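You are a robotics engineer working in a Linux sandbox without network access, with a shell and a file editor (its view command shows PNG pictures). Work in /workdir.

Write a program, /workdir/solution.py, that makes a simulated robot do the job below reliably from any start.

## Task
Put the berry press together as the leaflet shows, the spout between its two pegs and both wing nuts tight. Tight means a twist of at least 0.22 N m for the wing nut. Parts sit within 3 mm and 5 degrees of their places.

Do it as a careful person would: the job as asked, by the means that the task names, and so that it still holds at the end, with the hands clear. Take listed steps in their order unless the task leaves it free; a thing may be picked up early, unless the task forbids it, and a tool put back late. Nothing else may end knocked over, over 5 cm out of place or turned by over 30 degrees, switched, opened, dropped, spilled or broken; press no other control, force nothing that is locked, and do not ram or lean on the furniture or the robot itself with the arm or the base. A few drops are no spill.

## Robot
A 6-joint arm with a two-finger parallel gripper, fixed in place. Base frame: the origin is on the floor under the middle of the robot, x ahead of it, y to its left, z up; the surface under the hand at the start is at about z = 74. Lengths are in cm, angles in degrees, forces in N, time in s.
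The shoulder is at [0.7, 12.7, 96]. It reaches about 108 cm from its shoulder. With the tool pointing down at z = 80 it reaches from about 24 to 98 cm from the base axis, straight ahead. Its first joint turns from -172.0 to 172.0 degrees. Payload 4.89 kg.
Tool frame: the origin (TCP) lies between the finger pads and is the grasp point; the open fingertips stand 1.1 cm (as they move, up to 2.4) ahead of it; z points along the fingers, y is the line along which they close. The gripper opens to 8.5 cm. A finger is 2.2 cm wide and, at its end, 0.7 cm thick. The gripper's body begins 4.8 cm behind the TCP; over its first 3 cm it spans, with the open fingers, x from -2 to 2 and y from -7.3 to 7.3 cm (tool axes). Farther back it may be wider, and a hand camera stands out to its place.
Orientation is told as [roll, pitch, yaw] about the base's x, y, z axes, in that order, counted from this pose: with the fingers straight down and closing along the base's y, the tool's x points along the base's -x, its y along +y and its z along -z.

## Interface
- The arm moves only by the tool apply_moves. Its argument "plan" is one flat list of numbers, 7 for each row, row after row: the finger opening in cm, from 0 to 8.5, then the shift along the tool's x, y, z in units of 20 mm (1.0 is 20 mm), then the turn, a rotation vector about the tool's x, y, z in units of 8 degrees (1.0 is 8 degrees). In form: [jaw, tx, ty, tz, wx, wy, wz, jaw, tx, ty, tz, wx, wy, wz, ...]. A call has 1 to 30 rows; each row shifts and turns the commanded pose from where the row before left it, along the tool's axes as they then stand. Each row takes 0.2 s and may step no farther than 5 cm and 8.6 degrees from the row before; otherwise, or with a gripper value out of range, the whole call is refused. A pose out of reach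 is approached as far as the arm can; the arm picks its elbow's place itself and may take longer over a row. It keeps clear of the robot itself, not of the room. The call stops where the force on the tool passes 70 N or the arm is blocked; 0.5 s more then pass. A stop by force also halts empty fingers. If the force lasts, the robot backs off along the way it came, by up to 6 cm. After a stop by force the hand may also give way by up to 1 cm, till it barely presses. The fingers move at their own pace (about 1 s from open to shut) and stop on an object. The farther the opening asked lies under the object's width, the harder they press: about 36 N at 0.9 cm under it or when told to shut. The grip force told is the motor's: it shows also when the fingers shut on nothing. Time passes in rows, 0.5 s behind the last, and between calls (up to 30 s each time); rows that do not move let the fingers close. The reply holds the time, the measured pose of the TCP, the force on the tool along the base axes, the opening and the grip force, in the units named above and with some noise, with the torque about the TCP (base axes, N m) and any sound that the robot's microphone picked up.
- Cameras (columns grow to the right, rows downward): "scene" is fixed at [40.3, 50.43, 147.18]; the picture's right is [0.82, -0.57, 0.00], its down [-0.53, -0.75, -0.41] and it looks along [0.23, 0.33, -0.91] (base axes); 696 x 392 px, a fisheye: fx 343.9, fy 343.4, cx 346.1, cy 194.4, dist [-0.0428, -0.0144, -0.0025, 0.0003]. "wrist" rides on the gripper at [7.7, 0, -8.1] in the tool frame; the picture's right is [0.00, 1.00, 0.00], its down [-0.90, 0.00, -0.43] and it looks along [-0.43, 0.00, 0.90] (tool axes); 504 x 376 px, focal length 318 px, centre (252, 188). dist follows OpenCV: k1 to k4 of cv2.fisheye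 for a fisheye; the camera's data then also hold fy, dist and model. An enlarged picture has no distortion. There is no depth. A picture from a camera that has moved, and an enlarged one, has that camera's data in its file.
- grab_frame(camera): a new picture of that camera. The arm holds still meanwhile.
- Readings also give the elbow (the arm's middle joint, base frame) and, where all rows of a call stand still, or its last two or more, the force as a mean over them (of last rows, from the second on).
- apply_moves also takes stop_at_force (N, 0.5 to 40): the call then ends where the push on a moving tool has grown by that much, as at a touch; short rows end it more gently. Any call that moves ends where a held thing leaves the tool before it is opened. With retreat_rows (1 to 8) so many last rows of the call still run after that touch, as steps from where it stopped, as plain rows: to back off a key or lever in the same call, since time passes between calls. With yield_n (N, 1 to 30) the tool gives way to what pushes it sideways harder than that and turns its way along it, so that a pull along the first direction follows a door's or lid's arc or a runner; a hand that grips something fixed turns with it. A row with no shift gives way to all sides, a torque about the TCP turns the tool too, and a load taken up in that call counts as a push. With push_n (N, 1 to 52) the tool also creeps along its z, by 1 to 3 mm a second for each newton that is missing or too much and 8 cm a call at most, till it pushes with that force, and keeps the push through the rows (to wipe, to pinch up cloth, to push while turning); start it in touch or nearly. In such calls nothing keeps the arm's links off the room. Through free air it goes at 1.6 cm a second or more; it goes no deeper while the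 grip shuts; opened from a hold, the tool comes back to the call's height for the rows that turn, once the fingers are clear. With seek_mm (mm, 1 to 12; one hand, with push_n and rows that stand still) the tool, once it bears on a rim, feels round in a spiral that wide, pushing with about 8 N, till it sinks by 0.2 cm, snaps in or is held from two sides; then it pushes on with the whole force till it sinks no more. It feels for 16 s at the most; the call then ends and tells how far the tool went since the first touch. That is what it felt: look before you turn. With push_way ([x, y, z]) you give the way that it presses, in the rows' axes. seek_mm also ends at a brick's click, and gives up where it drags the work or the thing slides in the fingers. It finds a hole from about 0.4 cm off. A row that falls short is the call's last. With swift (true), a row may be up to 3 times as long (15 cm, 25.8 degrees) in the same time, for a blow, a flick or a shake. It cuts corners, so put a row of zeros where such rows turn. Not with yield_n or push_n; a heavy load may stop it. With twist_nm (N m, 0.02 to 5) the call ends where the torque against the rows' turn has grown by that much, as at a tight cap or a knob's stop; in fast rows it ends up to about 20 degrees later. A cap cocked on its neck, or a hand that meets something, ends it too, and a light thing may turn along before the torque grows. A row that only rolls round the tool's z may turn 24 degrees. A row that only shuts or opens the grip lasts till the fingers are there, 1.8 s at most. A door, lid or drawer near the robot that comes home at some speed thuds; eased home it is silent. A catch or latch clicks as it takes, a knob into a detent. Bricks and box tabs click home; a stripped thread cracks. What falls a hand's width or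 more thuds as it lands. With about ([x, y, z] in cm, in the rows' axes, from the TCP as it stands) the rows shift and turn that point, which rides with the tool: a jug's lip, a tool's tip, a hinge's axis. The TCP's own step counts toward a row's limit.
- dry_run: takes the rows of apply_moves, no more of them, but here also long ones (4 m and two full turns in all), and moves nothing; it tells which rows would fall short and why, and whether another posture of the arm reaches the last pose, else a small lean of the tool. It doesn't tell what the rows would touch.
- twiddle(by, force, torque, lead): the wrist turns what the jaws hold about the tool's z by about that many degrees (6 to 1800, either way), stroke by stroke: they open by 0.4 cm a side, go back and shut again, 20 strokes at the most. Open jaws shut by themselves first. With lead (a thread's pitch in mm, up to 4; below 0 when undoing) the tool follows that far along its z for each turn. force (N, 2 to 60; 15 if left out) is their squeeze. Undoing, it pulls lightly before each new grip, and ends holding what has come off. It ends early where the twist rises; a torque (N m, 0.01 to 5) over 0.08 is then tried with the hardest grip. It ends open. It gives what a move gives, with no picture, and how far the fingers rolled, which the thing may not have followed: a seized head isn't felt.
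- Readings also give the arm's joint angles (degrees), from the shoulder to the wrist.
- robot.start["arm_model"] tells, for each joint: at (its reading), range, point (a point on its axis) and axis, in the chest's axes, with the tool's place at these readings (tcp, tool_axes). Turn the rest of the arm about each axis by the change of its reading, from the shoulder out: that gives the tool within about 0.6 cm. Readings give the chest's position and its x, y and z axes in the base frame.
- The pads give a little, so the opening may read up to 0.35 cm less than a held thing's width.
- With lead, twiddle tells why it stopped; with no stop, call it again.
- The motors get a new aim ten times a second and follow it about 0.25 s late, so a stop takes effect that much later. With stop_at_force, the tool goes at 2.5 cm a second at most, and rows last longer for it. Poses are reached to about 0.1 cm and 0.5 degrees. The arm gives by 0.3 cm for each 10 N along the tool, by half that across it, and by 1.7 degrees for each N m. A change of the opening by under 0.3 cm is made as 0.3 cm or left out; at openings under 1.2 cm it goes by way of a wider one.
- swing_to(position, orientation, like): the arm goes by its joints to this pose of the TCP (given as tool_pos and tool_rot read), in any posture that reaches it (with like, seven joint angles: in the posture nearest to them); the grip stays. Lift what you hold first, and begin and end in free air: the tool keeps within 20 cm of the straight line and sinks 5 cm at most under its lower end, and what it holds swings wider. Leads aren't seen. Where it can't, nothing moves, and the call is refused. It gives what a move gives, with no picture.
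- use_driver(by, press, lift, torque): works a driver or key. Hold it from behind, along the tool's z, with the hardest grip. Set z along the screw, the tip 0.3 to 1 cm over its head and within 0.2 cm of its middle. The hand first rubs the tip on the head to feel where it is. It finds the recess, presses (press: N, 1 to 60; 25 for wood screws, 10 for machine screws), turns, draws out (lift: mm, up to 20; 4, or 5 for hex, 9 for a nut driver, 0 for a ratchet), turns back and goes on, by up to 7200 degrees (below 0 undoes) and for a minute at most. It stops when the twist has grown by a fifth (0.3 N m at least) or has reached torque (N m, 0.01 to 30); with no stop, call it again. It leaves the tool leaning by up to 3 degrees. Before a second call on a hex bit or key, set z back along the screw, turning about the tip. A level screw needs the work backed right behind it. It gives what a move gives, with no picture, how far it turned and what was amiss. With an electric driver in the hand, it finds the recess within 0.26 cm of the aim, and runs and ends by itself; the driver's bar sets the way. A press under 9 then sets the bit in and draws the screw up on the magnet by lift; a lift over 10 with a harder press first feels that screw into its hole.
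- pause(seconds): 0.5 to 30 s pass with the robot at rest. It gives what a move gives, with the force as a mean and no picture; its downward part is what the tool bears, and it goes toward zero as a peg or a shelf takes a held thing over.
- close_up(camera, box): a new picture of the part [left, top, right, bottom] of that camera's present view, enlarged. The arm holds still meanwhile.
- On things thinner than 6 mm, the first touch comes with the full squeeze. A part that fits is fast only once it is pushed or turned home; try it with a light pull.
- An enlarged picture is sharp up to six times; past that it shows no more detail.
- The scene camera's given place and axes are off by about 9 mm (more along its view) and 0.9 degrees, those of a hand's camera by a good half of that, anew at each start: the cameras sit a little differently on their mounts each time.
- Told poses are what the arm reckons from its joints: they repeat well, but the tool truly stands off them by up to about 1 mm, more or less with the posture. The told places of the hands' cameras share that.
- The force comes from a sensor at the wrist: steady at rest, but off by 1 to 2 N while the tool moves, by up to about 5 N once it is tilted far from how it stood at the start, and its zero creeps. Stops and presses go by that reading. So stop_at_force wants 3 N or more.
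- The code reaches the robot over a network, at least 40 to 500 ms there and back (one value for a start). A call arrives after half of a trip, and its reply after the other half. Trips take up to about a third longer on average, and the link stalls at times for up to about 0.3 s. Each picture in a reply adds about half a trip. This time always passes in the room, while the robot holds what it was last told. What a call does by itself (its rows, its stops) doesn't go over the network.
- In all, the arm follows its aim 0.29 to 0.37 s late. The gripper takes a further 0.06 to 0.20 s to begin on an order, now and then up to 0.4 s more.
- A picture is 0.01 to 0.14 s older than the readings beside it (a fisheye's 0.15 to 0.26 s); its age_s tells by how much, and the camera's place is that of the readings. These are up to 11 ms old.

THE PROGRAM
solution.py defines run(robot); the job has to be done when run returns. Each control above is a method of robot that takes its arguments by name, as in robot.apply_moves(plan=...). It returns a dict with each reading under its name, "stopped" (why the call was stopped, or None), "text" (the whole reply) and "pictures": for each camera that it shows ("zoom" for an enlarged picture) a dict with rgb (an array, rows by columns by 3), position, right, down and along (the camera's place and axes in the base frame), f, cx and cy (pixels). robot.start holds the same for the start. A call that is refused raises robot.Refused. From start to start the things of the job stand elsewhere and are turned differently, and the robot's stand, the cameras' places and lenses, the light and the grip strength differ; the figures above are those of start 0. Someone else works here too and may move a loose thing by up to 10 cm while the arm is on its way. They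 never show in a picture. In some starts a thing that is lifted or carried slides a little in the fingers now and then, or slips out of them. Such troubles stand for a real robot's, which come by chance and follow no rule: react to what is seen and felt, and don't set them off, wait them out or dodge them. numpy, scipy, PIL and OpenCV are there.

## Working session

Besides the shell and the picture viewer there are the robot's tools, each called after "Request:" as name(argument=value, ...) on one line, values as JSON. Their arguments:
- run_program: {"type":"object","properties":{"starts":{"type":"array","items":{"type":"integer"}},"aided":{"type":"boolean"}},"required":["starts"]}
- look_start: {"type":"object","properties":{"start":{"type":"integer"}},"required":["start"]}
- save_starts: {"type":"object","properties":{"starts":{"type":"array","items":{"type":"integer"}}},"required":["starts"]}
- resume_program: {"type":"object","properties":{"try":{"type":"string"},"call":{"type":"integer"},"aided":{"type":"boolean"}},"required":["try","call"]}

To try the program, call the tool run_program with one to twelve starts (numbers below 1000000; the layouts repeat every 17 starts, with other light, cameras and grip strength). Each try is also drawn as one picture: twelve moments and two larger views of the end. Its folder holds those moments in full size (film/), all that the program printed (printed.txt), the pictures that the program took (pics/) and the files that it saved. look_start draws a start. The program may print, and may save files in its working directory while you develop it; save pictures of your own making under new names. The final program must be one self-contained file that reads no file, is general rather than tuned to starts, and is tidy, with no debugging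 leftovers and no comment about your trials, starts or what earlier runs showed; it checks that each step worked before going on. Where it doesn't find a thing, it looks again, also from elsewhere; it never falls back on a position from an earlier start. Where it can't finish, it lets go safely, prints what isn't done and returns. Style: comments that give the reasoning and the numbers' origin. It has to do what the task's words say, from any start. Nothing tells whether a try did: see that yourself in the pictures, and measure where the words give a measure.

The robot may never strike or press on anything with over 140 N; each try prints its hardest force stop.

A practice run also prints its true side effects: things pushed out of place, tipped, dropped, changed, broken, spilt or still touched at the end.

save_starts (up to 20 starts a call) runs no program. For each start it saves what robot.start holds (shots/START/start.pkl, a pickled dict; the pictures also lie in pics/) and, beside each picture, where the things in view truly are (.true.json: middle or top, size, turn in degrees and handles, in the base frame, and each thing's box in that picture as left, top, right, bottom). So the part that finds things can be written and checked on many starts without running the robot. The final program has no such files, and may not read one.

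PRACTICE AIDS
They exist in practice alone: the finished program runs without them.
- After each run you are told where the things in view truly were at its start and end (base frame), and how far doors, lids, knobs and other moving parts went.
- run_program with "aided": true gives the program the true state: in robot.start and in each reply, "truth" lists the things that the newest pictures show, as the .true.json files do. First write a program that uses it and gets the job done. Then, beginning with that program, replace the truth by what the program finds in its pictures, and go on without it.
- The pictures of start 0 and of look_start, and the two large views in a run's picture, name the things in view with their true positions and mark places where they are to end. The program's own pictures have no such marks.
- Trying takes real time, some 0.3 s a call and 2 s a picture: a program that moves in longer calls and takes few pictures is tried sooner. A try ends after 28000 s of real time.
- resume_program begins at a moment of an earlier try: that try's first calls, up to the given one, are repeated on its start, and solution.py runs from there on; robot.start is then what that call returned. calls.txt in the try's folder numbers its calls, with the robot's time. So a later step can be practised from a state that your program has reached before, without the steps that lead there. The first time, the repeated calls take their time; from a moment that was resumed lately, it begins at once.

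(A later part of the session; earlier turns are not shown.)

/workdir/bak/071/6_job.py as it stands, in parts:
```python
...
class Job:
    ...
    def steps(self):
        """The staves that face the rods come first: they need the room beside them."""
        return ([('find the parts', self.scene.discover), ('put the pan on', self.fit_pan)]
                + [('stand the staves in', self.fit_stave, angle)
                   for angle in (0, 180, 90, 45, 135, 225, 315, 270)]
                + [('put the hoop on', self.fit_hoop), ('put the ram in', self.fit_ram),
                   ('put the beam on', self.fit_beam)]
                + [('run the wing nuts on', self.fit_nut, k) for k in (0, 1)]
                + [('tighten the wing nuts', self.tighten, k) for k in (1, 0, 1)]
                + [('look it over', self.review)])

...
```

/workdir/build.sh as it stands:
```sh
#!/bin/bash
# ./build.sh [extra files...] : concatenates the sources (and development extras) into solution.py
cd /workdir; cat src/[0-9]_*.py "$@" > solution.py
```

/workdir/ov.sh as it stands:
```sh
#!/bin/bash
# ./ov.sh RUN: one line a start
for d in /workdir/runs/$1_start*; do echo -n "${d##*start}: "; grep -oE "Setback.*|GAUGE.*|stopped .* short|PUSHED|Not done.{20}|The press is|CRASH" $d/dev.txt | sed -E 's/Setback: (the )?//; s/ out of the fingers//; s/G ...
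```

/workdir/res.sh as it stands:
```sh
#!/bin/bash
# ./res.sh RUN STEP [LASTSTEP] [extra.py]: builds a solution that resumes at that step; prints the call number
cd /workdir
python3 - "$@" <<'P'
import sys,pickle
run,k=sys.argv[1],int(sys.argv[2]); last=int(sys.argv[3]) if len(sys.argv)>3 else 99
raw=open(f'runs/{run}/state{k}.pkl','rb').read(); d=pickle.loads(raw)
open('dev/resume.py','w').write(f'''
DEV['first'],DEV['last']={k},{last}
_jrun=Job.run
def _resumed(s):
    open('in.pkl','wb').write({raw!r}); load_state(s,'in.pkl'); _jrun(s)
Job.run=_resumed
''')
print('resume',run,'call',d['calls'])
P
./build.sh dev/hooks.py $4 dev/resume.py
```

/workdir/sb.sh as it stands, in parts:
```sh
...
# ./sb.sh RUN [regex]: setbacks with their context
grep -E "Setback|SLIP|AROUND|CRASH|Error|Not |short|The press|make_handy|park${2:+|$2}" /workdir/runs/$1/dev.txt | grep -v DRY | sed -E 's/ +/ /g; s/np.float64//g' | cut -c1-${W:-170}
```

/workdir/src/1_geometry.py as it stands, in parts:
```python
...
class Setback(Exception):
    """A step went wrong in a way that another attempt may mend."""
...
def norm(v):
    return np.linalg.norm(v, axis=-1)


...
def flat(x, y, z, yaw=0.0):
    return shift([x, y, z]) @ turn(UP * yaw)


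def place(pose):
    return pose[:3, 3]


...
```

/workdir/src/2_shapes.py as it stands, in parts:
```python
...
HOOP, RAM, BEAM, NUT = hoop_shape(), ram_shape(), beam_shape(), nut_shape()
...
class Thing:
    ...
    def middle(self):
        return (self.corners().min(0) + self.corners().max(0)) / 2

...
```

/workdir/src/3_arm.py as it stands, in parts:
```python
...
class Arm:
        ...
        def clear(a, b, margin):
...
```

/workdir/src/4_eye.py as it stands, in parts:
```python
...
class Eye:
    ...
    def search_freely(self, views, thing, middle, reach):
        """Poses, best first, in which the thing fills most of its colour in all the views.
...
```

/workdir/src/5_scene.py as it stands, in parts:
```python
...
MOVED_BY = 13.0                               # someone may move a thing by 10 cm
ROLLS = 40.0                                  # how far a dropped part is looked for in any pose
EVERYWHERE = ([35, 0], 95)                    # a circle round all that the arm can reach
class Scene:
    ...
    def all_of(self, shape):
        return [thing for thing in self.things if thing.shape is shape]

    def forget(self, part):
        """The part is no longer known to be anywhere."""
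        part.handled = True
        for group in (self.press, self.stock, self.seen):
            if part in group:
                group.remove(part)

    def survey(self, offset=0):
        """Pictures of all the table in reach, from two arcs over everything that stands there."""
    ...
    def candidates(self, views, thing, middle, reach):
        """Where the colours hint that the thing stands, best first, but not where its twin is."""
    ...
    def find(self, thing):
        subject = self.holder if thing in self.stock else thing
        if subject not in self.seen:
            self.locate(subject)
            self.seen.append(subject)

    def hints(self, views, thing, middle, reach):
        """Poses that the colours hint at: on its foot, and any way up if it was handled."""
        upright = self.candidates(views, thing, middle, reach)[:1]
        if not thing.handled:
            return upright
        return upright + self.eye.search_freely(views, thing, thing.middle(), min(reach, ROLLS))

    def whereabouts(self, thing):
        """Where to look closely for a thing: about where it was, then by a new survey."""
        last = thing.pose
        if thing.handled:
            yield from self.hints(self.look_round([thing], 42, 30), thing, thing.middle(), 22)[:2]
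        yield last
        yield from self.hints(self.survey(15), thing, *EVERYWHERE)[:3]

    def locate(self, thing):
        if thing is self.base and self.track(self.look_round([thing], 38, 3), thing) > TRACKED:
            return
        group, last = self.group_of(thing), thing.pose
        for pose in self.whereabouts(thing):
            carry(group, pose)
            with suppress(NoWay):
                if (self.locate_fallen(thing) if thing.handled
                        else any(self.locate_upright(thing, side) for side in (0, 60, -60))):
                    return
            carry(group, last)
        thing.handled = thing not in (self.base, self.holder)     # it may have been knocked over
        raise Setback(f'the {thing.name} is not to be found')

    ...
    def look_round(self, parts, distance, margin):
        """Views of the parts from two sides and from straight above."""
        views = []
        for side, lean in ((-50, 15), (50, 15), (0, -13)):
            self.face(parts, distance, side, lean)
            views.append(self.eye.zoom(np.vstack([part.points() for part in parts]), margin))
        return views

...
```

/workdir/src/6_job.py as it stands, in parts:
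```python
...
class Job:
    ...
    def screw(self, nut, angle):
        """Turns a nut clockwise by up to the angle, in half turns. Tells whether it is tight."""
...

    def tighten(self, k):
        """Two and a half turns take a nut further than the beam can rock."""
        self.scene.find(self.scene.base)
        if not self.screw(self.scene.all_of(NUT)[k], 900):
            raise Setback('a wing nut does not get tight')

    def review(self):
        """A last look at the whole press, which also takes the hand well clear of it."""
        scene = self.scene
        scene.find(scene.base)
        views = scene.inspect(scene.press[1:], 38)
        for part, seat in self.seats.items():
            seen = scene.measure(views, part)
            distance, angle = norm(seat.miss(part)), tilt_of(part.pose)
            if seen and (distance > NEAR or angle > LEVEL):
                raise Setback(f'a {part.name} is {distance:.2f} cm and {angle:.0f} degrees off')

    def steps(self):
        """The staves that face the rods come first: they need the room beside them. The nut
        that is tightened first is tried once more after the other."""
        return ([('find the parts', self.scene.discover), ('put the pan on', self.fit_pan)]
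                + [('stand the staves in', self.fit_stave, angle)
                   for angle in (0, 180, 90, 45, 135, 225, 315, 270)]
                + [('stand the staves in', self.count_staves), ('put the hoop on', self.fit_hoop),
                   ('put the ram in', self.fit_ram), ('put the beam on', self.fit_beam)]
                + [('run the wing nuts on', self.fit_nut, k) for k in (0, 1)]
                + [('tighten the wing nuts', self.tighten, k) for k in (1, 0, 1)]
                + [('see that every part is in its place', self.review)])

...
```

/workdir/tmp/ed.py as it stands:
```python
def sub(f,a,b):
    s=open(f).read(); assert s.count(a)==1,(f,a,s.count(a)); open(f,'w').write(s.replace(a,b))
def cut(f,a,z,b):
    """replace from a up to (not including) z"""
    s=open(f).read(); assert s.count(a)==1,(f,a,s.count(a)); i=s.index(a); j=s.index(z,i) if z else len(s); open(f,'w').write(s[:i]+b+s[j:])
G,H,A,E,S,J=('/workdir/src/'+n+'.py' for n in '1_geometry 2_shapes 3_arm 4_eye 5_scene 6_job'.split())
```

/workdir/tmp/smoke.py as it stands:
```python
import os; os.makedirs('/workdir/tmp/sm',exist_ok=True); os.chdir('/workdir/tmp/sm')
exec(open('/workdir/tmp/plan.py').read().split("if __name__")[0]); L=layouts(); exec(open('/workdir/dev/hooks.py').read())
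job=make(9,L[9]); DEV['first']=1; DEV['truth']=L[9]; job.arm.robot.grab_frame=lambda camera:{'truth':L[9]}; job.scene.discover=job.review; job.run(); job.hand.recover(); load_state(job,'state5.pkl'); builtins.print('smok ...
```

View /workdir/tmp/m.png

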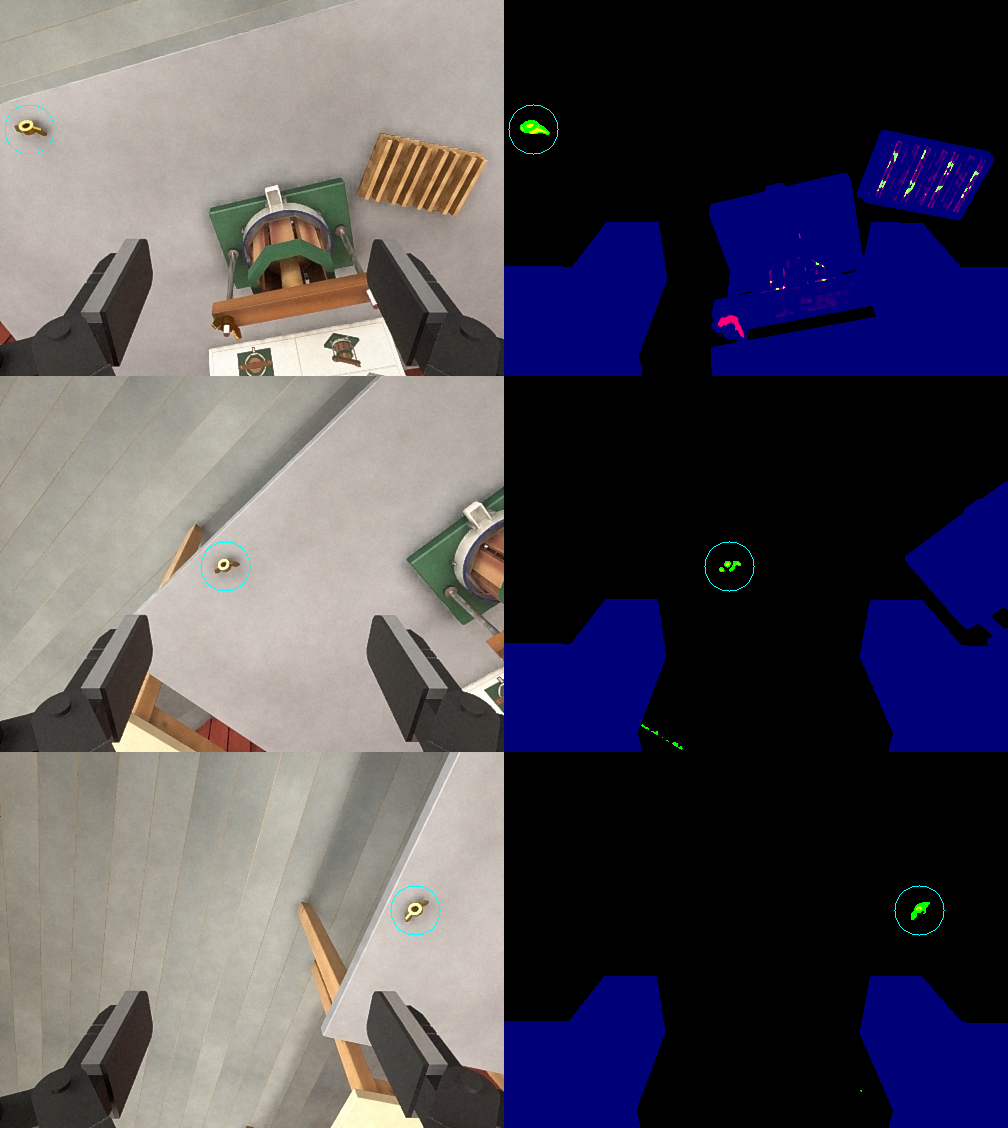

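```bash
cd /workdir/tmp && cat > e85.py <<'EOF'
from ed import *
cut(S,'    def hints(self','    def locate(self','''    def hints(self, views, thing, middle, reach):
        """Poses that the colours hint at: on its foot, and any way up if it was handled."""
        poses = self.candidates(views, thing, middle, reach)[:2]
        if thing.handled:
            poses += self.eye.search_freely(views, thing, thing.middle(), min(reach, ROLLS))
        if thing.handled and reach > ROLLS:
            poses += self.eye.search_freely(views, thing, middle, reach)
        return poses

    def whereabouts(self, thing):
        """Where to look closely for a thing: about where it was, then by a new survey."""
        def apart(poses):                     # one close look takes in 6 cm all round
            return [pose for k, pose in enumerate(poses)
                    if all(norm(place(pose - earlier)) > 6 for earlier in poses[:k])]

        last = thing.pose
        if thing.handled:
            views = self.look_round([thing], 42, 30)
            yield from apart(self.hints(views, thing, thing.middle(), 22))[:3]
        yield last
        yield from apart(self.hints(self.survey(15), thing, *EVERYWHERE))[:5]

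''')
sub(S,"ROLLS = 40.0                                  # how far a dropped part is looked for in any pose","ROLLS = 40.0                                  # how far a dropped part is likely to get")
EOF
python3 e85.py; cd ..; cat > ns.sh <<'EOF'
#!/bin/bash
for d in "$@"; do echo -n "${d##*start}: "; awk '/STEP 14 /,0' /workdir/runs/$d/dev.txt | grep -E "TRUE|nut height|screw|Setback|STEP" | grep -oE "nut\([^)]*\)|nut height.*|screw wing nut [0-9]+|STEP 1[0-9]|Setback" | sed -E 's/nut\([^,]*,[^,]*,([^ ]*).*/(\1)/; s/nut height /h/; s/screw wing nut /s/; s/STEP /|/; s/0\././g' | uniq | tr '\n' ' '; echo; done
EOF
chmod +x ns.sh; ./ns.sh 081_start{111,110,109,104,103,112} 079_start{34,4}; awk '/STEP 14 /,/STEP 15 /' runs/081_start111/dev.txt | grep -E "fit.*(nut|base)|>" | tail -8 | cut -c1-140
```

```text
111: |14 (.84) h.67 s1607 (.14) h-.01 |15 (.14) (.84) h.72 s1717 (.14) h.01 |16 s900 Setback s900 |17 s900 |18 s900 |19 (.14) (-.26) (.14) (-.26) 
110: |14 (.88) h.81 s1938 (.08) h.01 |15 (.09) (.89) h.84 s2026 (.10) (-.00) h-.03 |16 s900 |17 s900 |18 s900 |19 (.11) (-.09) (.11) (-.09) 
109: |14 (.87) h.86 s2058 (-.04) h-.04 |15 (-.03) (.87) h.83 s1989 (-.03) (.07) h.0 |16 s900 |17 s900 |18 s900 |19 (-.03) (-.13) (-.03) (-.13) 
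104: |14 (.87) h.85 s2039 (-.03) h-.03 |15 (.87) h.85 s2030 (-.02) h-.04 |16 s900 |17 s900 |18 s900 |19 (-.12) (-.02) (-.12) (-.02) 
103: |14 Setback (.88) h.84 s2008 (.09) h.01 |15 (.90) h.85 s2030 (.01) h.04 |16 s900 |17 s900 |18 s900 |19 (-.10) (.00) (-.10) (.00) 
112: |14 (.88) h.85 s2050 (-.03) h-.02 |15 (.87) h.9 s2153 (-.03) h-.03 |16 s900 |17 s900 |18 s900 |19 (-.13) (-.03) (-.13) (-.03) 
34: |14 (.87) h.8 s1919 (.07) h.03 |15 (.87) (.07) h.81 s1938 (.08) h.04 |16 s900 |17 s900 |18 s900 |19 (.07) (-.13) (.07) (-.13) 
4: |14 (.84) h.84 s2027 (-.06) h.05 |15 (.84) (-.06) h.82 s1964 (.03) (-.07) h.08 |16 s900 |17 s900 |18 s900 |19 (-.05) (-.15) Setback (-.04) (-.14) Setback (-.04) (-.14) Setback (-.04) (-.14) Setback (-.04) (-.14) Setback (-.04) (-.14) Setback (-.05) (-.15) Setback (-.03) (-.13) Setback (-.03) (-.13) 
[586 1042s v106]    > stopped in row 3: FORCE [74.27, -38.58, 98.38] [0.2, 0.5, -0.1] -0.01 2.16
[587 1043s v106]    > stopped in row 3: FORCE [74.26, -38.61, 98.38] [-0.2, -0.1, -0.3] -0.01 2.16
[593 1050s v106]    > stopped in row 10: FORCE [74.4, -38.9, 96.67] [0.2, 0.2, 0.7] -0.01 2.16
[605 1071s v109]   fit154 base 0.77 by [ 0.05  0.   -0.01] [0. 0. 0.] err(-0.17,0.05,-0.02 w-0.0 t0.0/0)
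[605 1071s v109]   fit155 wing nut 0.78 by [ 0.04 -0.05 -0.19] [0.1 0.1 0.2] err(-0.13,0.00,-0.18 w-0.8 t0.1/0)
[678 1219s v112]   fit156 base 0.85 by [ 0.02 -0.01 -0.01] [ 0.  -0.  -0.1] err(-0.15,0.05,-0.03 w-0.1 t0.0/0)
[678 1219s v112]   fit157 wing nut 0.80 by [ 0.05 -0.04 -0.01] [-0.2  0.1  0.6] err(-0.12,0.00,-0.18 w-0.2 t0.2/0)
[678 1219s v112] ==== STEP 15 fit_nut 1
```

```bash
cd /workdir/tmp && cat > e86.py <<'EOF'
from ed import *
cut(J,'    def tighten(self','    def review(self','''    def tighten(self):
        """The beam rocks on the ram, so the nuts get a turn each, back and forth, and stay level.
        The one that was tight first is tried once more after the other."""
        self.scene.find(self.scene.base)
        nuts, tight = self.scene.all_of(NUT), 0
        for k in range(1, 12):
            tight = tight + 1 if self.screw(nuts[k % 2], min(180 * k, 360)) else 0
            if tight == 3:
                return
        raise Setback('the wing nuts do not get tight')

''')
sub(J,'''        """The staves that face the rods come first: they need the room beside them. The nut
        that is tightened first is tried once more after the other."""
''','''        """The staves that face the rods come first: they need the room beside them."""
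''')
sub(J,'''                + [('tighten the wing nuts', self.tighten, k) for k in (1, 0, 1)]
                + [('see that''','''                + [('tighten the wing nuts', self.tighten),
                   ('see that''')
EOF
python3 e86.py; cd ..; ./build.sh dev/hooks.py && python3 tmp/smoke.py; awk 'length>100{print FILENAME": "FNR}' src/*.py; cat > dev/lost.py <<'EOF'
_ls=load_state
def load_state(job,path):
    _ls(job,path); n=job.scene.all_of(NUT)[1]; n.pose=flat(76,22.8,74.3,0); job.scene.forget(n); job.arm.aim=job.arm.pose; job.arm.jaw=0.0; job.scene.seen.clear()
EOF
./res.sh 081_start105 15 99 dev/lost.py
```

```text
smoke ok 5446
resume 081_start105 call 704
```

Request:
resume_program(try="081_start105", call=723, aided=true)

```text
start 105: the program ran to its end; ended at 2074 s after 415 calls; force stops 0; side effects: none; picture: runs/082_start105/film.png
truly, at the start (base frame, cm): juice pan middle [89.5, 33.6, 75.4], turned -20.0 degrees; press stave middle [33.9, 63.0, 80.3], turned 19.0 degrees; press stave middle [35.5, 58.2, 80.3], turned 19.0 degrees; press stave middle [37.1, 53.5, 80.3], turned 19.0 degrees; press stave middle [38.7, 48.7, 80.3], turned 19.0 degrees; press stave middle [40.3, 65.1, 80.3], turned 19.0 degrees; press stave middle [41.9, 60.4, 80.3], turned 19.0 degrees; press stave middle [43.5, 55.7, 80.3], turned 19.0 degrees; press stave middle [45.1, 50.9, 80.3], turned 19.0 degrees; basket hoop middle [52.4, 76.5, 75.1], turned 159.0 degrees; press ram middle [36.1, 88.3, 80.0], turned 48.0 degrees; press beam middle [73.1, 11.9, 75.1], turned 84.0 degrees; wing nut middle [95.9, 2.3, 75.2], turned 45.0 degrees; wing nut middle [102.1, 13.0, 75.2], turned 167.0 degrees; berry press base middle [62.2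, 43.1, 84.8], turned -45.0 degrees
truly, at the end (base frame, cm): juice pan middle [60.9, 41.9, 78.0], turned -44.0 degrees; press stave middle [58.2, 39.1, 82.5], turned 136.0 degrees; press stave middle [56.5, 43.1, 82.5], turned 92.0 degrees; press stave middle [67.9, 43.2, 82.5], turned -88.0 degrees; press stave middle [58.1, 47.2, 82.5], turned -134.0 degrees; press stave middle [62.2, 37.5, 82.5], turned 1.0 degrees; press stave middle [62.1, 48.8, 82.5], turned -179.0 degrees; press stave middle [66.2, 47.2, 82.5], turned -43.0 degrees; press stave middle [66.3, 39.1, 82.5], turned -134.0 degrees; basket hoop middle [62.3, 43.2, 87.1], turned 91.0 degrees; press ram middle [62.3, 43.1, 84.8], turned 6.0 degrees; press beam middle [62.1, 43.1, 91.9], turned -45.0 degrees; wing nut middle [69.6, 35.8, 94.2], turned 14.0 degrees; wing nut middle [54.8, 50.5, 94.2], turned 12.0 degrees; berry press base middle [62.2, 43.1, 84.8], turned -45.0 degrees
```

```bash
cd /workdir; ./ov.sh 082; grep -E "fallen\?|make_handy|survey|screw|rest torque" runs/082_start105/dev.txt | sed -E 's/ +/ /g; s/ roll.*//' | cut -c1-90; ./build.sh dev/hooks.py && python3 tmp/smoke.py; mkdir -p bak/083; cp src/* bak/083/
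```

```text
105: wing nut slipped;The press is; staves:0
[733 1351s v9] fallen? False [70.4 45.3 77. ] err(0.78,9.48,-15.96 w36.5 t2.4/0)
[743 1375s v12] fallen? False [79.5 36.5 74. ] err(9.95,0.70,-18.97 w14.1 t0.0/0)
[752 1395s v15] fallen? False [76. 22.8 74.3] err(6.40,-13.00,-18.67 w-6.0 t0.0/0)
[752 1395s v15] survey 15
[801 1488s v30] fallen? False [87.7 45. 74. ] err(18.10,9.20,-18.97 w74.0 t0.0/0)
[810 1507s v33] fallen? True [65.1 -5.4 75.7] err(-0.05,-0.01,0.03 w-0.2 t129.8/129)
[810 1507s v33] make_handy wing nut
[857 1595s v43] fallen? True [67.7 2. 75. ] err(-0.05,0.01,0.04 w0.3 t90.2/90)
[857 1595s v43] make_handy wing nut
[900 1671s v52] fallen? True [74.9 10.9 74. ] err(0.01,0.04,0.03 w0.2 t0.4/0)
[934 1730s v58] screw wing nut 2123.412906181443
[1026 1903s v61] screw wing nut 180
[1039 1933s v61] screw wing nut 360
[1053 1957s v61] rest torque -0.04
[1055 1961s v61] rest torque 0.09
[1057 1964s v61] rest torque 0.1
[1059 1968s v61] rest torque 0.11
[1061 1971s v61] rest torque 0.09
[1063 1974s v61] rest torque 0.12
[1065 1978s v61] rest torque 0.2
[1067 1981s v61] rest torque 0.24
[1069 1985s v61] rest torque 0.33
[1071 1988s v61] rest torque 0.47
[1073 1992s v61] screw wing nut 360
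[1084 2015s v61] rest torque 0.18
[1086 2018s v61] rest torque 0.7
[1088 2022s v61] screw wing nut 360
[1102 2042s v61] rest torque 0.1
[1104 2045s v61] rest torque 0.57
smoke ok 5446
```

Request:
run_program(starts=[114,115,116,117,118,119,120,121,122,123,124,125], aided=true)

```text
start 114: the program ran to its end; ended at 1830 s after 905 calls; force stops 0; side effects: none; picture: runs/083_start114/film.png
truly, at the start (base frame, cm): juice pan middle [79.0, -38.5, 75.4], turned -93.0 degrees; press stave middle [57.8, 23.0, 80.3], turned -30.0 degrees; press stave middle [55.3, 18.7, 80.3], turned -30.0 degrees; press stave middle [52.8, 14.3, 80.3], turned -30.0 degrees; press stave middle [50.4, 10.0, 80.3], turned -30.0 degrees; press stave middle [63.7, 19.7, 80.3], turned -30.0 degrees; press stave middle [61.2, 15.3, 80.3], turned -30.0 degrees; press stave middle [58.8, 11.0, 80.3], turned -30.0 degrees; press stave middle [56.3, 6.6, 80.3], turned -30.0 degrees; basket hoop middle [81.4, 14.3, 75.1], turned 21.0 degrees; press ram middle [81.7, 33.3, 80.0], turned -5.0 degrees; press beam middle [67.7, -51.4, 75.1], turned -2.0 degrees; wing nut middle [43.9, -54.4, 75.2], turned -75.0 degrees; wing nut middle [68.6, -62.4, 75.2], turned -77.0 degrees
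truly, at the end (base frame, cm): juice pan middle [62.7, -13.5, 78.0], turned -90.0 degrees; press stave middle [58.8, -13.5, 82.5], turned 91.0 degrees; press stave middle [60.5, -9.5, 82.5], turned -134.0 degrees; press stave middle [68.5, -17.6, 82.5], turned -134.0 degrees; press stave middle [64.6, -7.7, 82.5], turned -179.0 degrees; press stave middle [60.5, -17.5, 82.5], turned 136.0 degrees; press stave middle [68.5, -9.5, 82.5], turned 136.0 degrees; press stave middle [70.2, -13.5, 82.5], turned -89.0 degrees; press stave middle [64.5, -19.2, 82.5], turned -179.0 degrees; basket hoop middle [64.4, -13.5, 87.1], turned -44.0 degrees; press ram middle [64.5, -13.5, 84.8], turned -95.0 degrees; press beam middle [64.4, -13.5, 91.9], turned -90.0 degrees; wing nut middle [64.5, -3.1, 94.2], turned -5.0 degrees; wing nut middle [64.5, -23.9, 94.2], turned 123.0 degrees; berry press base middle [64.5, -13.5, 84.8], turned -90.0 degrees

start 115: the program ran to its end; ended at 1831 s after 1038 calls; force stops 0; side effects: none; picture: runs/083_start115/film.png
truly, at the start (base frame, cm): juice pan middle [85.3, 11.8, 75.4], turned -49.0 degrees; press stave middle [33.3, 36.1, 80.3], turned 80.0 degrees; press stave middle [38.2, 35.3, 80.3], turned 80.0 degrees; press stave middle [43.1, 34.4, 80.3], turned 80.0 degrees; press stave middle [48.0, 33.6, 80.3], turned 80.0 degrees; press stave middle [34.4, 42.8, 80.3], turned 80.0 degrees; press stave middle [39.3, 42.0, 80.3], turned 80.0 degrees; press stave middle [44.3, 41.1, 80.3], turned 80.0 degrees; press stave middle [49.2, 40.3, 80.3], turned 80.0 degrees; basket hoop middle [65.6, 60.3, 75.1], turned 116.0 degrees; press ram middle [30.3, 62.3, 80.0], turned -32.0 degrees; press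 beam middle [99.9, 6.4, 75.1], turned 39.0 degrees; wing nut middle [93.8, -16.3, 75.2], turned 150.0 degrees; wing nut middle [108.1, 3.9, 75.2], turned -77.0 degrees; berry press base middle [69.3, 29.0, 84.8], turned -45.0 degrees; stave holder middle [41.2, 38.2, 75.4], turned -10.0 degrees
truly, at the end (base frame, cm): juice pan middle [68.0, 27.7, 78.0], turned -45.0 degrees; press stave middle [63.6, 29.0, 82.5], turned -90.0 degrees; press stave middle [75.0, 29.1, 82.5], turned 89.0 degrees; press stave middle [65.3, 33.1, 82.5], turned -135.0 degrees; press stave middle [69.3, 23.4, 82.5], turned 180.0 degrees; press stave middle [69.3, 34.7, 82.5], turned 0.0 degrees; press stave middle [73.3, 33.0, 82.5], turned -46.0 degrees; press stave middle [73.3, 25.0, 82.5], turned -136.0 degrees; basket hoop middle [69.4, 29.1, 87.2], turned 46.0 degrees; press ram middle [69.4, 28.9, 84.8], turned -76.0 degrees; press beam middle [69.3, 29.1, 91.9], turned -45.0 degrees; wing nut middle [61.9, 36.3, 94.1], turned -170.0 degrees; wing nut middle [76.6, 21.6, 94.2], turned -81.0 degrees; berry press base middle [69.3, 29.0, 84.8], turned -45.0 degrees

start 116: the program ran to its end; ended at 1600 s after 822 calls; force stops 0; side effects: none; picture: runs/083_start116/film.png
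truly, at the start (base frame, cm): juice pan middle [95.8, 27.5, 75.4], turned -43.0 degrees; press stave middle [36.8, 51.5, 80.3], turned 60.0 degrees; press stave middle [41.1, 49.0, 80.3], turned 60.0 degrees; press stave middle [45.5, 46.5, 80.3], turned 60.0 degrees; press stave middle [49.8, 44.1, 80.3], turned 60.0 degrees; press stave middle [40.2, 57.4, 80.3], turned 60.0 degrees; press stave middle [44.5, 54.9, 80.3], turned 60.0 degrees; press stave middle [48.9, 52.4, 80.3], turned 60.0 degrees; press stave middle [53.2, 50.0, 80.3], turned 60.0 degrees; basket hoop middle [61.6, 62.8, 75.1], turned 153.0 degrees; press ram middle [45.7, 76.7, 80.0], turned -116.0 degrees; press beam middle [98.1, 11.2, 75.1], turned 47.0 degrees; wing nut middle [81.4, -12.2, 75.2], turned 131.0 degrees; wing nut middle [108.5, 5.1, 75.2], turned -55.0 degrees; berry press base middle [69.3, 36.1, 84.8], turned -45.0 degrees
truly, at the end (base frame, cm): juice pan middle [68.0, 34.8, 78.0], turned -45.0 degrees; press stave middle [65.4, 32.1, 82.5], turned 135.0 degrees; press stave middle [63.6, 36.1, 82.5], turned 89.0 degrees; press stave middle [75.0, 36.1, 82.5], turned -90.0 degrees; press stave middle [65.3, 40.2, 82.5], turned -135.0 degrees; press stave middle [69.3, 30.4, 82.5], turned 1.0 degrees; press stave middle [69.3, 41.8, 82.5], turned -180.0 degrees; press stave middle [73.4, 40.1, 82.5], turned -45.0 degrees; press stave middle [73.3, 32.1, 82.5], turned 45.0 degrees; basket hoop middle [69.2, 36.1, 87.1], turned 90.0 degrees; press ram middle [69.3, 36.1, 84.8], turned -161.0 degrees; press beam middle [69.3, 36.0, 91.9], turned -46.0 degrees; wing nut middle [61.9, 43.4, 94.2], turned -64.0 degrees; wing nut middle [76.6, 28.7, 94.2], turned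 -129.0 degrees; berry press base middle [69.3, 36.1, 84.8], turned -45.0 degrees

start 117: the program ran to its end; ended at 1739 s after 992 calls; force stops 0; side effects: none; picture: runs/083_start117/film.png
truly, at the start (base frame, cm): juice pan middle [70.5, 18.1, 75.4], turned -45.0 degrees; press stave middle [15.4, 41.3, 80.3], turned 55.0 degrees; press stave middle [19.6, 38.4, 80.3], turned 55.0 degrees; press stave middle [23.7, 35.6, 80.3], turned 55.0 degrees; press stave middle [27.8, 32.7, 80.3], turned 55.0 degrees; press stave middle [19.3, 46.8, 80.3], turned 55.0 degrees; press stave middle [23.4, 44.0, 80.3], turned 55.0 degrees; press stave middle [27.5, 41.1, 80.3], turned 55.0 degrees; press stave middle [31.6, 38.3, 80.3], turned 55.0 degrees; basket hoop middle [48.7, 60.5, 75.1], turned -45.0 degrees; press ram middle [27.9, 69.4, 80.0], turned -76.0 degrees; press beam middle [75.8, 6.2, 75.1], turned 45.0 degrees; wing nut middle [78.7, -0.9, 75.2], turned 54.0 degrees; wing nut middle [87.0, 3.8, 75.2], turned -154.0 degrees; berry press base middle [51.6, 32.5, 84.8], turned -45.0 degrees
truly, at the end (base frame, cm): juice pan middle [50.2, 31.3, 78.0], turned -44.0 degrees; press stave middle [47.5, 28.4, 82.5], turned 136.0 degrees; press stave middle [45.8, 32.6, 82.5], turned 92.0 degrees; press stave middle [57.2, 32.6, 82.5], turned -88.0 degrees; press stave middle [51.5, 26.9, 82.5], turned 2.0 degrees; press stave middle [51.5, 38.4, 82.5], turned -179.0 degrees; press stave middle [55.5, 36.6, 82.5], turned -44.0 degrees; basket hoop middle [51.5, 32.6, 87.1], turned -44.0 degrees; press ram middle [51.5, 32.5, 84.8], turned -120.0 degrees; press beam middle [51.5, 32.5, 91.9], turned -45.0 degrees;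 wing nut middle [59.0, 25.2, 94.3], turned 141.0 degrees; wing nut middle [44.3, 39.9, 94.1], turned -74.0 degrees; berry press base middle [51.6, 32.5, 84.8], turned -45.0 degrees; leaflet middle [84.3, 44.6, 87.3], turned -42.0 degrees

start 118: the program ran to its end; ended at 1736 s after 1089 calls; force stops 0; side effects: none; picture: runs/083_start118/film.png
truly, at the start (base frame, cm): juice pan middle [74.5, 8.6, 75.4], turned -47.0 degrees; press stave middle [27.6, 39.7, 80.3], turned 59.0 degrees; press stave middle [31.9, 37.1, 80.3], turned 59.0 degrees; press stave middle [36.1, 34.5, 80.3], turned 59.0 degrees; press stave middle [40.4, 31.9, 80.3], turned 59.0 degrees; press stave middle [31.1, 45.5, 80.3], turned 59.0 degrees; press stave middle [35.4, 42.9, 80.3], turned 59.0 degrees; press stave middle [39.7, 40.3, 80.3], turned 59.0 degrees; press stave middle [43.9, 37.7, 80.3], turned 59.0 degrees; basket hoop middle [51.0, 53.6, 75.1], turned -61.0 degrees; press ram middle [40.5, 68.8, 80.0], turned -62.0 degrees; press beam middle [90.9, 7.2, 75.1], turned 44.0 degrees; wing nut middle [80.1, -18.8, 75.2], turned 108.0 degrees; wing nut middle [95.9, -1.6, 75.2], turned 102.0 degrees; stave holder middle [35.8, 38.7, 75.4], turned -31.0 degrees; berry press base middle [62.2, 29.0, 84.8], turned -45.0 degrees
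truly, at the end (base frame, cm): juice pan middle [60.9, 27.7, 78.0], turned -45.0 degrees; press stave middle [58.2, 25.0, 82.5], turned 135.0 degrees; press stave middle [56.5, 29.0, 82.5], turned -90.0 degrees; press stave middle [67.9, 29.0, 82.5], turned -91.0 degrees; press stave middle [58.1, 33.0, 82.5], turned -136.0 degrees; press stave middle [62.3, 23.3, 82.5], turned -1.0 degrees; press stave middle [62.2, 34.7, 82.5], turned 179.0 degrees; press stave middle [66.2, 33.1, 82.5], turned -46.0 degrees; press stave middle [66.3, 25.0, 82.5], turned -136.0 degrees; basket hoop middle [62.2, 29.0, 87.1], turned -91.0 degrees; press ram middle [62.2, 28.9, 84.8], turned -107.0 degrees; press beam middle [62.3, 29.0, 91.9], turned -45.0 degrees; wing nut middle [69.6, 21.6, 94.2], turned -82.0 degrees; wing nut middle [54.9, 36.4, 94.2], turned -67.0 degrees; berry press base middle [62.2, 29.0, 84.8], turned -45.0 degrees; leaflet middle [85.4, 50.5, 87.3], turned -41.0 degrees

start 119: the program ran to its end; ended at 1879 s after 956 calls; force stops 0; side effects: none; picture: runs/083_start119/film.png
truly, at the start (base frame, cm): juice pan middle [73.4, 20.1, 75.4], turned -43.0 degrees; press stave middle [22.8, 50.7, 80.3], turned 36.0 degrees; press stave middle [25.8, 46.7, 80.3], turned 36.0 degrees; press stave middle [28.8, 42.7, 80.3], turned 36.0 degrees; press stave middle [31.7, 38.6, 80.3], turned 36.0 degrees; press stave middle [28.3, 54.8, 80.3], turned 36.0 degrees; press stave middle [31.3, 50.7, 80.3], turned 36.0 degrees; press stave middle [34.2, 46.7, 80.3], turned 36.0 degrees; press stave middle [37.2, 42.7, 80.3], turned 36.0 degrees; basket hoop middle [52.4, 67.5, 75.1], turned -126.0 degrees; press ram middle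 [42.1, 84.0, 80.0], turned 45.0 degrees; press beam middle [92.5, 17.3, 75.1], turned 43.0 degrees; wing nut middle [64.5, -2.7, 75.2], turned 135.0 degrees; wing nut middle [90.7, 5.1, 75.2], turned 18.0 degrees; stave holder middle [30.0, 46.7, 75.4], turned -54.0 degrees
truly, at the end (base frame, cm): juice pan middle [57.4, 38.3, 78.0], turned -45.0 degrees; press stave middle [54.7, 35.5, 82.5], turned 135.0 degrees; press stave middle [53.0, 39.5, 82.5], turned 90.0 degrees; press stave middle [64.4, 39.6, 82.5], turned -90.0 degrees; press stave middle [54.6, 43.6, 82.5], turned -136.0 degrees; press stave middle [58.8, 33.9, 82.5], turned -1.0 degrees; press stave middle [58.7, 45.3, 82.5], turned 179.0 degrees; press stave middle [62.7, 43.6, 82.5], turned -45.0 degrees; press stave middle [62.8, 35.7, 82.5], turned -135.0 degrees; basket hoop middle [58.6, 39.6, 87.1], turned -135.0 degrees; press ram middle [58.6, 39.6, 84.8], turned 0.0 degrees; press beam middle [58.7, 39.6, 91.9], turned -45.0 degrees; wing nut middle [51.3, 47.0, 94.2], turned -135.0 degrees; wing nut middle [66.0, 32.3, 94.2], turned -10.0 degrees; berry press base middle [58.7, 39.6, 84.8], turned -45.0 degrees; leaflet middle [84.8, 52.8, 87.3], turned -40.0 degrees

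start 120: the program ran to its end; ended at 1734 s after 863 calls; force stops 0; side effects: none; picture: runs/083_start120/film.png
truly, at the start (base frame, cm): juice pan middle [56.1, -51.0, 75.4], turned -91.0 degrees; press stave middle [54.8, 9.1, 80.3], turned -31.0 degrees; press stave middle [52.3, 4.8, 80.3], turned -31.0 degrees; press stave middle [49.7, 0.5, 80.3], turned -31.0 degrees; press stave middle [47.2, -3.8, 80.3], turned -31.0 degrees; press stave middle [60.7, 5.7, 80.3], turned -31.0 degrees; press stave middle [58.1, 1.4, 80.3], turned -31.0 degrees; press stave middle [55.6, -2.9, 80.3], turned -31.0 degrees; press stave middle [53.0, -7.2, 80.3], turned -31.0 degrees; basket hoop middle [82.9, -2.0, 75.1], turned -20.0 degrees; press ram middle [83.8, 15.7, 80.0], turned 17.0 degrees; press beam middle [60.8, -63.8, 75.1], turned 2.0 degrees; wing nut middle [45.3, -71.6, 75.2], turned -64.0 degrees; wing nut middle [52.1, -75.9, 75.2], turned 32.0 degrees
truly, at the end (base frame, cm): juice pan middle [57.7, -28.5, 78.0], turned -90.0 degrees; press stave middle [53.8, -28.5, 82.5], turned 90.0 degrees; press stave middle [55.5, -24.5, 82.5], turned 45.0 degrees; press stave middle [63.5, -32.5, 82.5], turned -135.0 degrees; press stave middle [59.5, -22.8, 82.5], turned 180.0 degrees; press stave middle [55.5, -32.5, 82.5], turned -45.0 degrees; press stave middle [63.5, -24.5, 82.5], turned -45.0 degrees; press stave middle [65.2, -28.4, 82.5], turned -90.0 degrees; press stave middle [59.5, -34.1, 82.5], turned -180.0 degrees; basket hoop middle [59.5, -28.5, 87.2], turned -90.0 degrees; press ram middle [59.4, -28.4, 84.8], turned -73.0 degrees; press beam middle [59.5, -28.5, 91.9], turned -90.0 degrees; wing nut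 middle [59.5, -18.1, 94.2], turned 92.0 degrees; wing nut middle [59.5, -38.9, 94.2], turned -142.0 degrees; berry press base middle [59.5, -28.5, 84.8], turned -90.0 degrees

start 121: the program ran to its end; ended at 1455 s after 834 calls; force stops 0; side effects: none; picture: runs/083_start121/film.png
truly, at the start (base frame, cm): juice pan middle [76.6, 16.8, 75.4], turned -49.0 degrees; press stave middle [24.9, 46.5, 80.3], turned 15.0 degrees; press stave middle [26.2, 41.6, 80.3], turned 15.0 degrees; press stave middle [27.5, 36.8, 80.3], turned 15.0 degrees; press stave middle [28.8, 32.0, 80.3], turned 15.0 degrees; press stave middle [31.5, 48.2, 80.3], turned 15.0 degrees; press stave middle [32.8, 43.4, 80.3], turned 15.0 degrees; press stave middle [34.1, 38.6, 80.3], turned 15.0 degrees; press stave middle [35.4, 33.8, 80.3], turned 15.0 degrees; basket hoop middle [62.1, 60.0, 75.1], turned -135.0 degrees; press ram middle [43.5, 70.1, 80.0], turned 171.0 degrees; press beam middle [84.1, 3.6, 75.1], turned 46.0 degrees; wing nut middle [91.1, 0.0, 75.2], turned 153.0 degrees; wing nut middle [100.6, 6.0, 75.2], turned -133.0 degrees
truly, at the end (base frame, cm): juice pan middle [57.4, 31.2, 78.0], turned -45.0 degrees; press stave middle [54.6, 28.5, 82.5], turned 134.0 degrees; press stave middle [53.0, 32.4, 82.5], turned 90.0 degrees; press stave middle [64.3, 32.4, 82.5], turned -90.0 degrees; press stave middle [54.6, 36.5, 82.5], turned -136.0 degrees; press stave middle [58.6, 26.8, 82.5], turned -1.0 degrees; press stave middle [58.7, 38.1, 82.5], turned 179.0 degrees; press stave middle [62.7, 36.4, 82.5], turned -46.0 degrees; press stave middle [62.7, 28.5, 82.5], turned -135.0 degrees; basket hoop middle [58.5, 32.5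, 87.2], turned 180.0 degrees; press ram middle [58.7, 32.5, 84.8], turned 126.0 degrees; press beam middle [58.7, 32.4, 91.9], turned -45.0 degrees; wing nut middle [51.3, 39.9, 94.2], turned -121.0 degrees; wing nut middle [66.0, 25.2, 94.2], turned 158.0 degrees; berry press base middle [58.7, 32.5, 84.8], turned -45.0 degrees; leaflet middle [88.5, 42.0, 87.3], turned -40.0 degrees

start 122: the program ran to its end; ended at 2717 s after 1337 calls; force stops 0; side effects: none; picture: runs/083_start122/film.png
truly, at the start (base frame, cm): juice pan middle [89.5, 33.6, 75.4], turned -20.0 degrees; press stave middle [33.9, 63.0, 80.3], turned 19.0 degrees; press stave middle [35.5, 58.2, 80.3], turned 19.0 degrees; press stave middle [37.1, 53.5, 80.3], turned 19.0 degrees; press stave middle [38.7, 48.7, 80.3], turned 19.0 degrees; press stave middle [40.3, 65.1, 80.3], turned 19.0 degrees; press stave middle [41.9, 60.4, 80.3], turned 19.0 degrees; press stave middle [43.5, 55.7, 80.3], turned 19.0 degrees; press stave middle [45.1, 50.9, 80.3], turned 19.0 degrees; basket hoop middle [52.4, 76.5, 75.1], turned 159.0 degrees; press ram middle [36.1, 88.3, 80.0], turned 48.0 degrees; press beam middle [73.1, 11.9, 75.1], turned 84.0 degrees; wing nut middle [95.9, 2.3, 75.2], turned 45.0 degrees; wing nut middle [102.1, 13.1, 75.2], turned 167.0 degrees
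truly, at the end (base frame, cm): juice pan middle [60.9, 41.8, 78.0], turned -44.0 degrees; press stave middle [58.2, 39.1, 82.5], turned 136.0 degrees; press stave middle [56.5, 43.0, 82.5], turned 91.0 degrees; press stave middle [67.9, 43.1, 82.5], turned -89.0 degrees; press stave middle [58.1, 47.1, 82.5], turned -134.0 degrees; press stave middle [62.2, 37.4, 82.5], turned 1.0 degrees; press stave middle [62.1, 48.8, 82.5], turned -179.0 degrees; press stave middle [66.2, 47.2, 82.5], turned -44.0 degrees; press stave middle [66.2, 39.1, 82.5], turned -135.0 degrees; basket hoop middle [62.2, 43.2, 87.2], turned 91.0 degrees; press ram middle [41.2, 98.6, 77.3], turned -91.0 degrees; press beam middle [73.1, 11.9, 75.1], turned 84.0 degrees; wing nut middle [95.9, 2.3, 75.2], turned 45.0 degrees; wing nut middle [102.1, 13.1, 75.2], turned 167.0 degrees

start 123: the program ran to its end; ended at 2103 s after 1085 calls; force stops 0; side effects: none; picture: runs/083_start123/film.png
truly, at the start (base frame, cm): juice pan middle [52.6, -61.3, 75.4], turned -92.0 degrees; press stave middle [58.5, -6.6, 80.3], turned -2.0 degrees; press stave middle [58.3, -11.6, 80.3], turned -2.0 degrees; press stave middle [58.2, -16.6, 80.3], turned -2.0 degrees; press stave middle [58.0, -21.6, 80.3], turned -2.0 degrees; press stave middle [65.3, -6.8, 80.3], turned -2.0 degrees; press stave middle [65.1, -11.8, 80.3], turned -2.0 degrees; press stave middle [65.0, -16.8, 80.3], turned -2.0 degrees; press stave middle [64.8, -21.8, 80.3], turned -2.0 degrees; basket hoop middle [88.5, -13.4, 75.1], turned 95.0 degrees; press ram middle [46.8, 7.0, 80.0], turned -147.0 degrees; press beam middle [50.5, -77.0, 75.1], turned -7.0 degrees; wing nut middle [33.1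, -71.4, 75.2], turned 19.0 degrees; wing nut middle [49.0, -87.3, 75.2], turned 154.0 degrees; stave holder middle [61.6, -14.2, 75.4], turned -92.0 degrees
truly, at the end (base frame, cm): juice pan middle [57.7, -38.5, 78.0], turned -90.0 degrees; press stave middle [53.8, -38.5, 82.5], turned 90.0 degrees; press stave middle [55.5, -34.5, 82.5], turned -134.0 degrees; press stave middle [63.6, -42.5, 82.5], turned -134.0 degrees; press stave middle [59.5, -32.8, 82.5], turned -179.0 degrees; press stave middle [55.5, -42.5, 82.5], turned -44.0 degrees; press stave middle [63.6, -34.5, 82.5], turned -44.0 degrees; press stave middle [65.2, -38.5, 82.5], turned -89.0 degrees; press stave middle [59.6, -44.2, 82.5], turned 1.0 degrees; basket hoop middle [59.5, -38.6, 87.1], turned 1.0 degrees; press ram middle [59.5, -38.5, 84.8], turned 123.0 degrees; press beam middle [59.4, -38.6, 91.9], turned 90.0 degrees; wing nut middle [59.5, -48.9, 94.2], turned -66.0 degrees; wing nut middle [59.5, -28.1, 94.2], turned -172.0 degrees; berry press base middle [59.5, -38.5, 84.8], turned -90.0 degrees; leaflet middle [88.2, -48.8, 87.3], turned -103.0 degrees

start 124: the program ran to its end; ended at 1389 s after 802 calls; force stops 0; side effects: none; picture: runs/083_start124/film.png
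truly, at the start (base frame, cm): juice pan middle [67.7, 19.8, 75.4], turned -45.0 degrees; press stave middle [22.0, 54.9, 80.3], turned 48.0 degrees; press stave middle [25.7, 51.5, 80.3], turned 48.0 degrees; press stave middle [29.5, 48.2, 80.3], turned 48.0 degrees; press stave middle [33.2, 44.9, 80.3], turned 48.0 degrees; press stave middle [26.5, 60.0, 80.3], turned 48.0 degrees; press stave middle [30.3, 56.6, 80.3], turned 48.0 degrees; press stave middle [34.0, 53.3, 80.3], turned 48.0 degrees; press stave middle [37.7, 50.0, 80.3], turned 48.0 degrees; basket hoop middle [35.2, 75.6, 75.1], turned 131.0 degrees; press ram middle [15.6, 64.6, 80.0], turned -15.0 degrees; press beam middle [78.6, 14.0, 75.1], turned 45.0 degrees; wing nut middle [76.6, 1.6, 75.2], turned -32.0 degrees; wing nut middle [88.9, 30.6, 75.2], turned 81.0 degrees; berry press base middle [51.6, 39.6, 84.8], turned -45.0 degrees; stave holder middle [29.9, 52.4, 75.4], turned -42.0 degrees
truly, at the end (base frame, cm): juice pan middle [50.3, 38.2, 78.0], turned -45.0 degrees; press stave middle [47.6, 35.5, 82.5], turned 135.0 degrees; press stave middle [45.9, 39.5, 82.5], turned 90.0 degrees; press stave middle [57.3, 39.4, 82.5], turned -89.0 degrees; press stave middle [51.6, 33.8, 82.5], turned 0.0 degrees; press stave middle [51.6, 45.2, 82.5], turned -180.0 degrees; press stave middle [55.7, 43.5, 82.5], turned -45.0 degrees; basket hoop middle [51.6, 39.5, 87.1], turned 135.0 degrees; press ram middle [51.6, 39.5, 84.8], turned -60.0 degrees; press beam middle [51.6, 39.5, 91.9], turned -45.0 degrees; wing nut middle [44.3, 47.0, 94.2], turned -140.0 degrees; wing nut middle [59.0, 32.2, 94.2], turned 2.0 degrees; berry press base middle [51.6, 39.6, 84.8], turned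 -45.0 degrees; leaflet middle [71.4, 65.5, 87.3], turned -56.0 degrees

start 125: the program ran to its end; ended at 1472 s after 847 calls; force stops 0; side effects: none; picture: runs/083_start125/film.png
truly, at the start (base frame, cm): juice pan middle [75.9, 7.8, 75.4], turned -45.0 degrees; press stave middle [27.1, 43.7, 80.3], turned 34.0 degrees; press stave middle [29.9, 39.5, 80.3], turned 34.0 degrees; press stave middle [32.7, 35.4, 80.3], turned 34.0 degrees; press stave middle [35.5, 31.3, 80.3], turned 34.0 degrees; press stave middle [32.7, 47.5, 80.3], turned 34.0 degrees; press stave middle [35.5, 43.4, 80.3], turned 34.0 degrees; press stave middle [38.3, 39.2, 80.3], turned 34.0 degrees; press stave middle [41.1, 35.1, 80.3], turned 34.0 degrees; basket hoop middle [63.8, 55.0, 75.1], turned 134.0 degrees; press ram middle [46.6, 66.6, 80.0], turned -179.0 degrees; press beam middle [90.8, 4.0, 75.1], turned 46.0 degrees; wing nut middle [78.9, -8.6, 75.2], turned -122.0 degrees; wing nut middle [99.8, -1.0, 75.2], turned -133.0 degrees
truly, at the end (base frame, cm): juice pan middle [61.0, 27.7, 78.0], turned -45.0 degrees; press stave middle [58.3, 25.0, 82.5], turned 134.0 degrees; press stave middle [56.6, 29.1, 82.5], turned 90.0 degrees; press stave middle [67.9, 29.0, 82.5], turned -91.0 degrees; press stave middle [58.3, 33.1, 82.5], turned -136.0 degrees; press stave middle [62.2, 23.3, 82.5], turned -1.0 degrees; press stave middle [62.3, 34.7, 82.5], turned 179.0 degrees; press stave middle [66.3, 33.0, 82.5], turned -46.0 degrees; press stave middle [66.3, 25.0, 82.5], turned -136.0 degrees; basket hoop middle [62.2, 29.0, 87.1], turned 89.0 degrees; press ram middle [62.1, 29.0, 84.8], turned 136.0 degrees; press beam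 middle [62.3, 29.0, 91.9], turned -45.0 degrees; wing nut middle [69.6, 21.7, 94.2], turned 153.0 degrees; wing nut middle [54.9, 36.4, 94.2], turned 70.0 degrees; berry press base middle [62.2, 29.0, 84.8], turned -45.0 degrees; leaflet middle [94.6, 41.3, 87.3], turned -29.0 degrees
```

```bash
cd /workdir; ./ov.sh 083; awk '/STEP 12 /,0' runs/083_start122/dev.txt | grep -vE "COLOUR|DRY|fit[0-9]+ |TRUE|locate|aim_at|load" | sed -E 's/ +/ /g; s/np.float64//g' | cut -c1-150 | head -24
```

```text
114: G 0.30/0.12;G 0.80/0.73;beam slipped;The press is; staves:8
115: G 0.28/0.12;G 0.56/0.77;The press is; staves:8
116: The press is; staves:8
117: a wing nut is not on its rod;The press is; staves:8
118: G 0.38/0.21;stave slipped;wing nut slipped;The press is; staves:8
119: G 0.45/0.56;G 0.43/0.29;beam is not where it was;The press is; staves:8
120: fingers missed the wing nut;The press is; staves:8
121: The press is; staves:8
122: 2 pan slipped;G 1.19/0.97;G 0.36/0.21;ram slipped;3 ram is not to be found;there is no way to hold the ram;ram is not to be found;there is no way to hold the ram;ram is not to be found;Not done: put the ram in, pu; staves:8
123: stave slipped;G 0.50/0.42;stave slipped;2 hoop slipped;The press is; staves:8
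124: The press is; staves:8
125: The press is; staves:8
[507 1001s v101] ==== STEP 12 fit_ram
[511 1009s v103] take ram
[525 1029s v104] grip (3.2, 6, 15) cost 0.5 at [36. 88.1 88.9]
[525 1029s v104] put 0
[527 1029s v104] > heard: thud | stopped in row 9: the held thing left the tool [34.02, 83.27, 104.61] [0.8, -0.1, -0.9] 0.0 0.0
[528 1034s v104] SLIP ram [34.1 83.5 74. ] tool [34.02, 83.27, 104.61]
Setback: the ram slipped out of the fingers.
[528 1034s v104] recover
[530 1034s v104] AROUND [('ram', 41.2, 98.6, 77.3, -91.0, 107)]
[558 1086s v113] fallen? False [36.2 62.7 74.2] err(-5.14,-35.99,2.86 w-0.0 t1.8/107)
[567 1104s v116] fallen? False [38.8 93.4 79.2] err(0.07,-0.01,0.16 w-0.0 t107.1/107)
[576 1124s v119] fallen? False [39.1 93.7 77. ] err(-1.07,-1.38,4.46 w0.0 t37.7/107)
[576 1124s v119] survey 15
[624 1219s v134] fallen? False [39.5 51.5 74. ] err(-1.69,-47.06,2.71 w0.0 t0.1/107)
[641 1259s v139] fallen? False [38.8 93.5 79.3] err(0.10,0.04,0.09 w0.0 t108.1/107)
[650 1279s v142] fallen? False [36.2 96.8 78.8] err(0.54,-3.65,2.92 w0.0 t76.1/107)
[660 1304s v145] fallen? False [123.5 -7.9 78.2] err(85.91,-110.07,4.01 w-0.0 t58.8/107)
Setback: the ram is not to be found.
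[660 1304s v145] recover
[662 1304s v145] AROUND [('ram', 41.2, 98.6, 77.3, -91.0, 107)]
[690 1362s v154] fallen? False [36.3 62.7 74.2] err(-5.12,-36.00,2.86 w-0.0 t1.9/107)
[699 1380s v157] fallen? False [38.8 93.3 79.2] err(0.03,-0.12,0.13 w-0.0 t107.2/107)
[708 1400s v160] fallen? False [39.1 92.9 77.2] err(-1.77,-1.74,4.45 w-0.0 t41.1/107)
[708 1400s v160] survey 15
```

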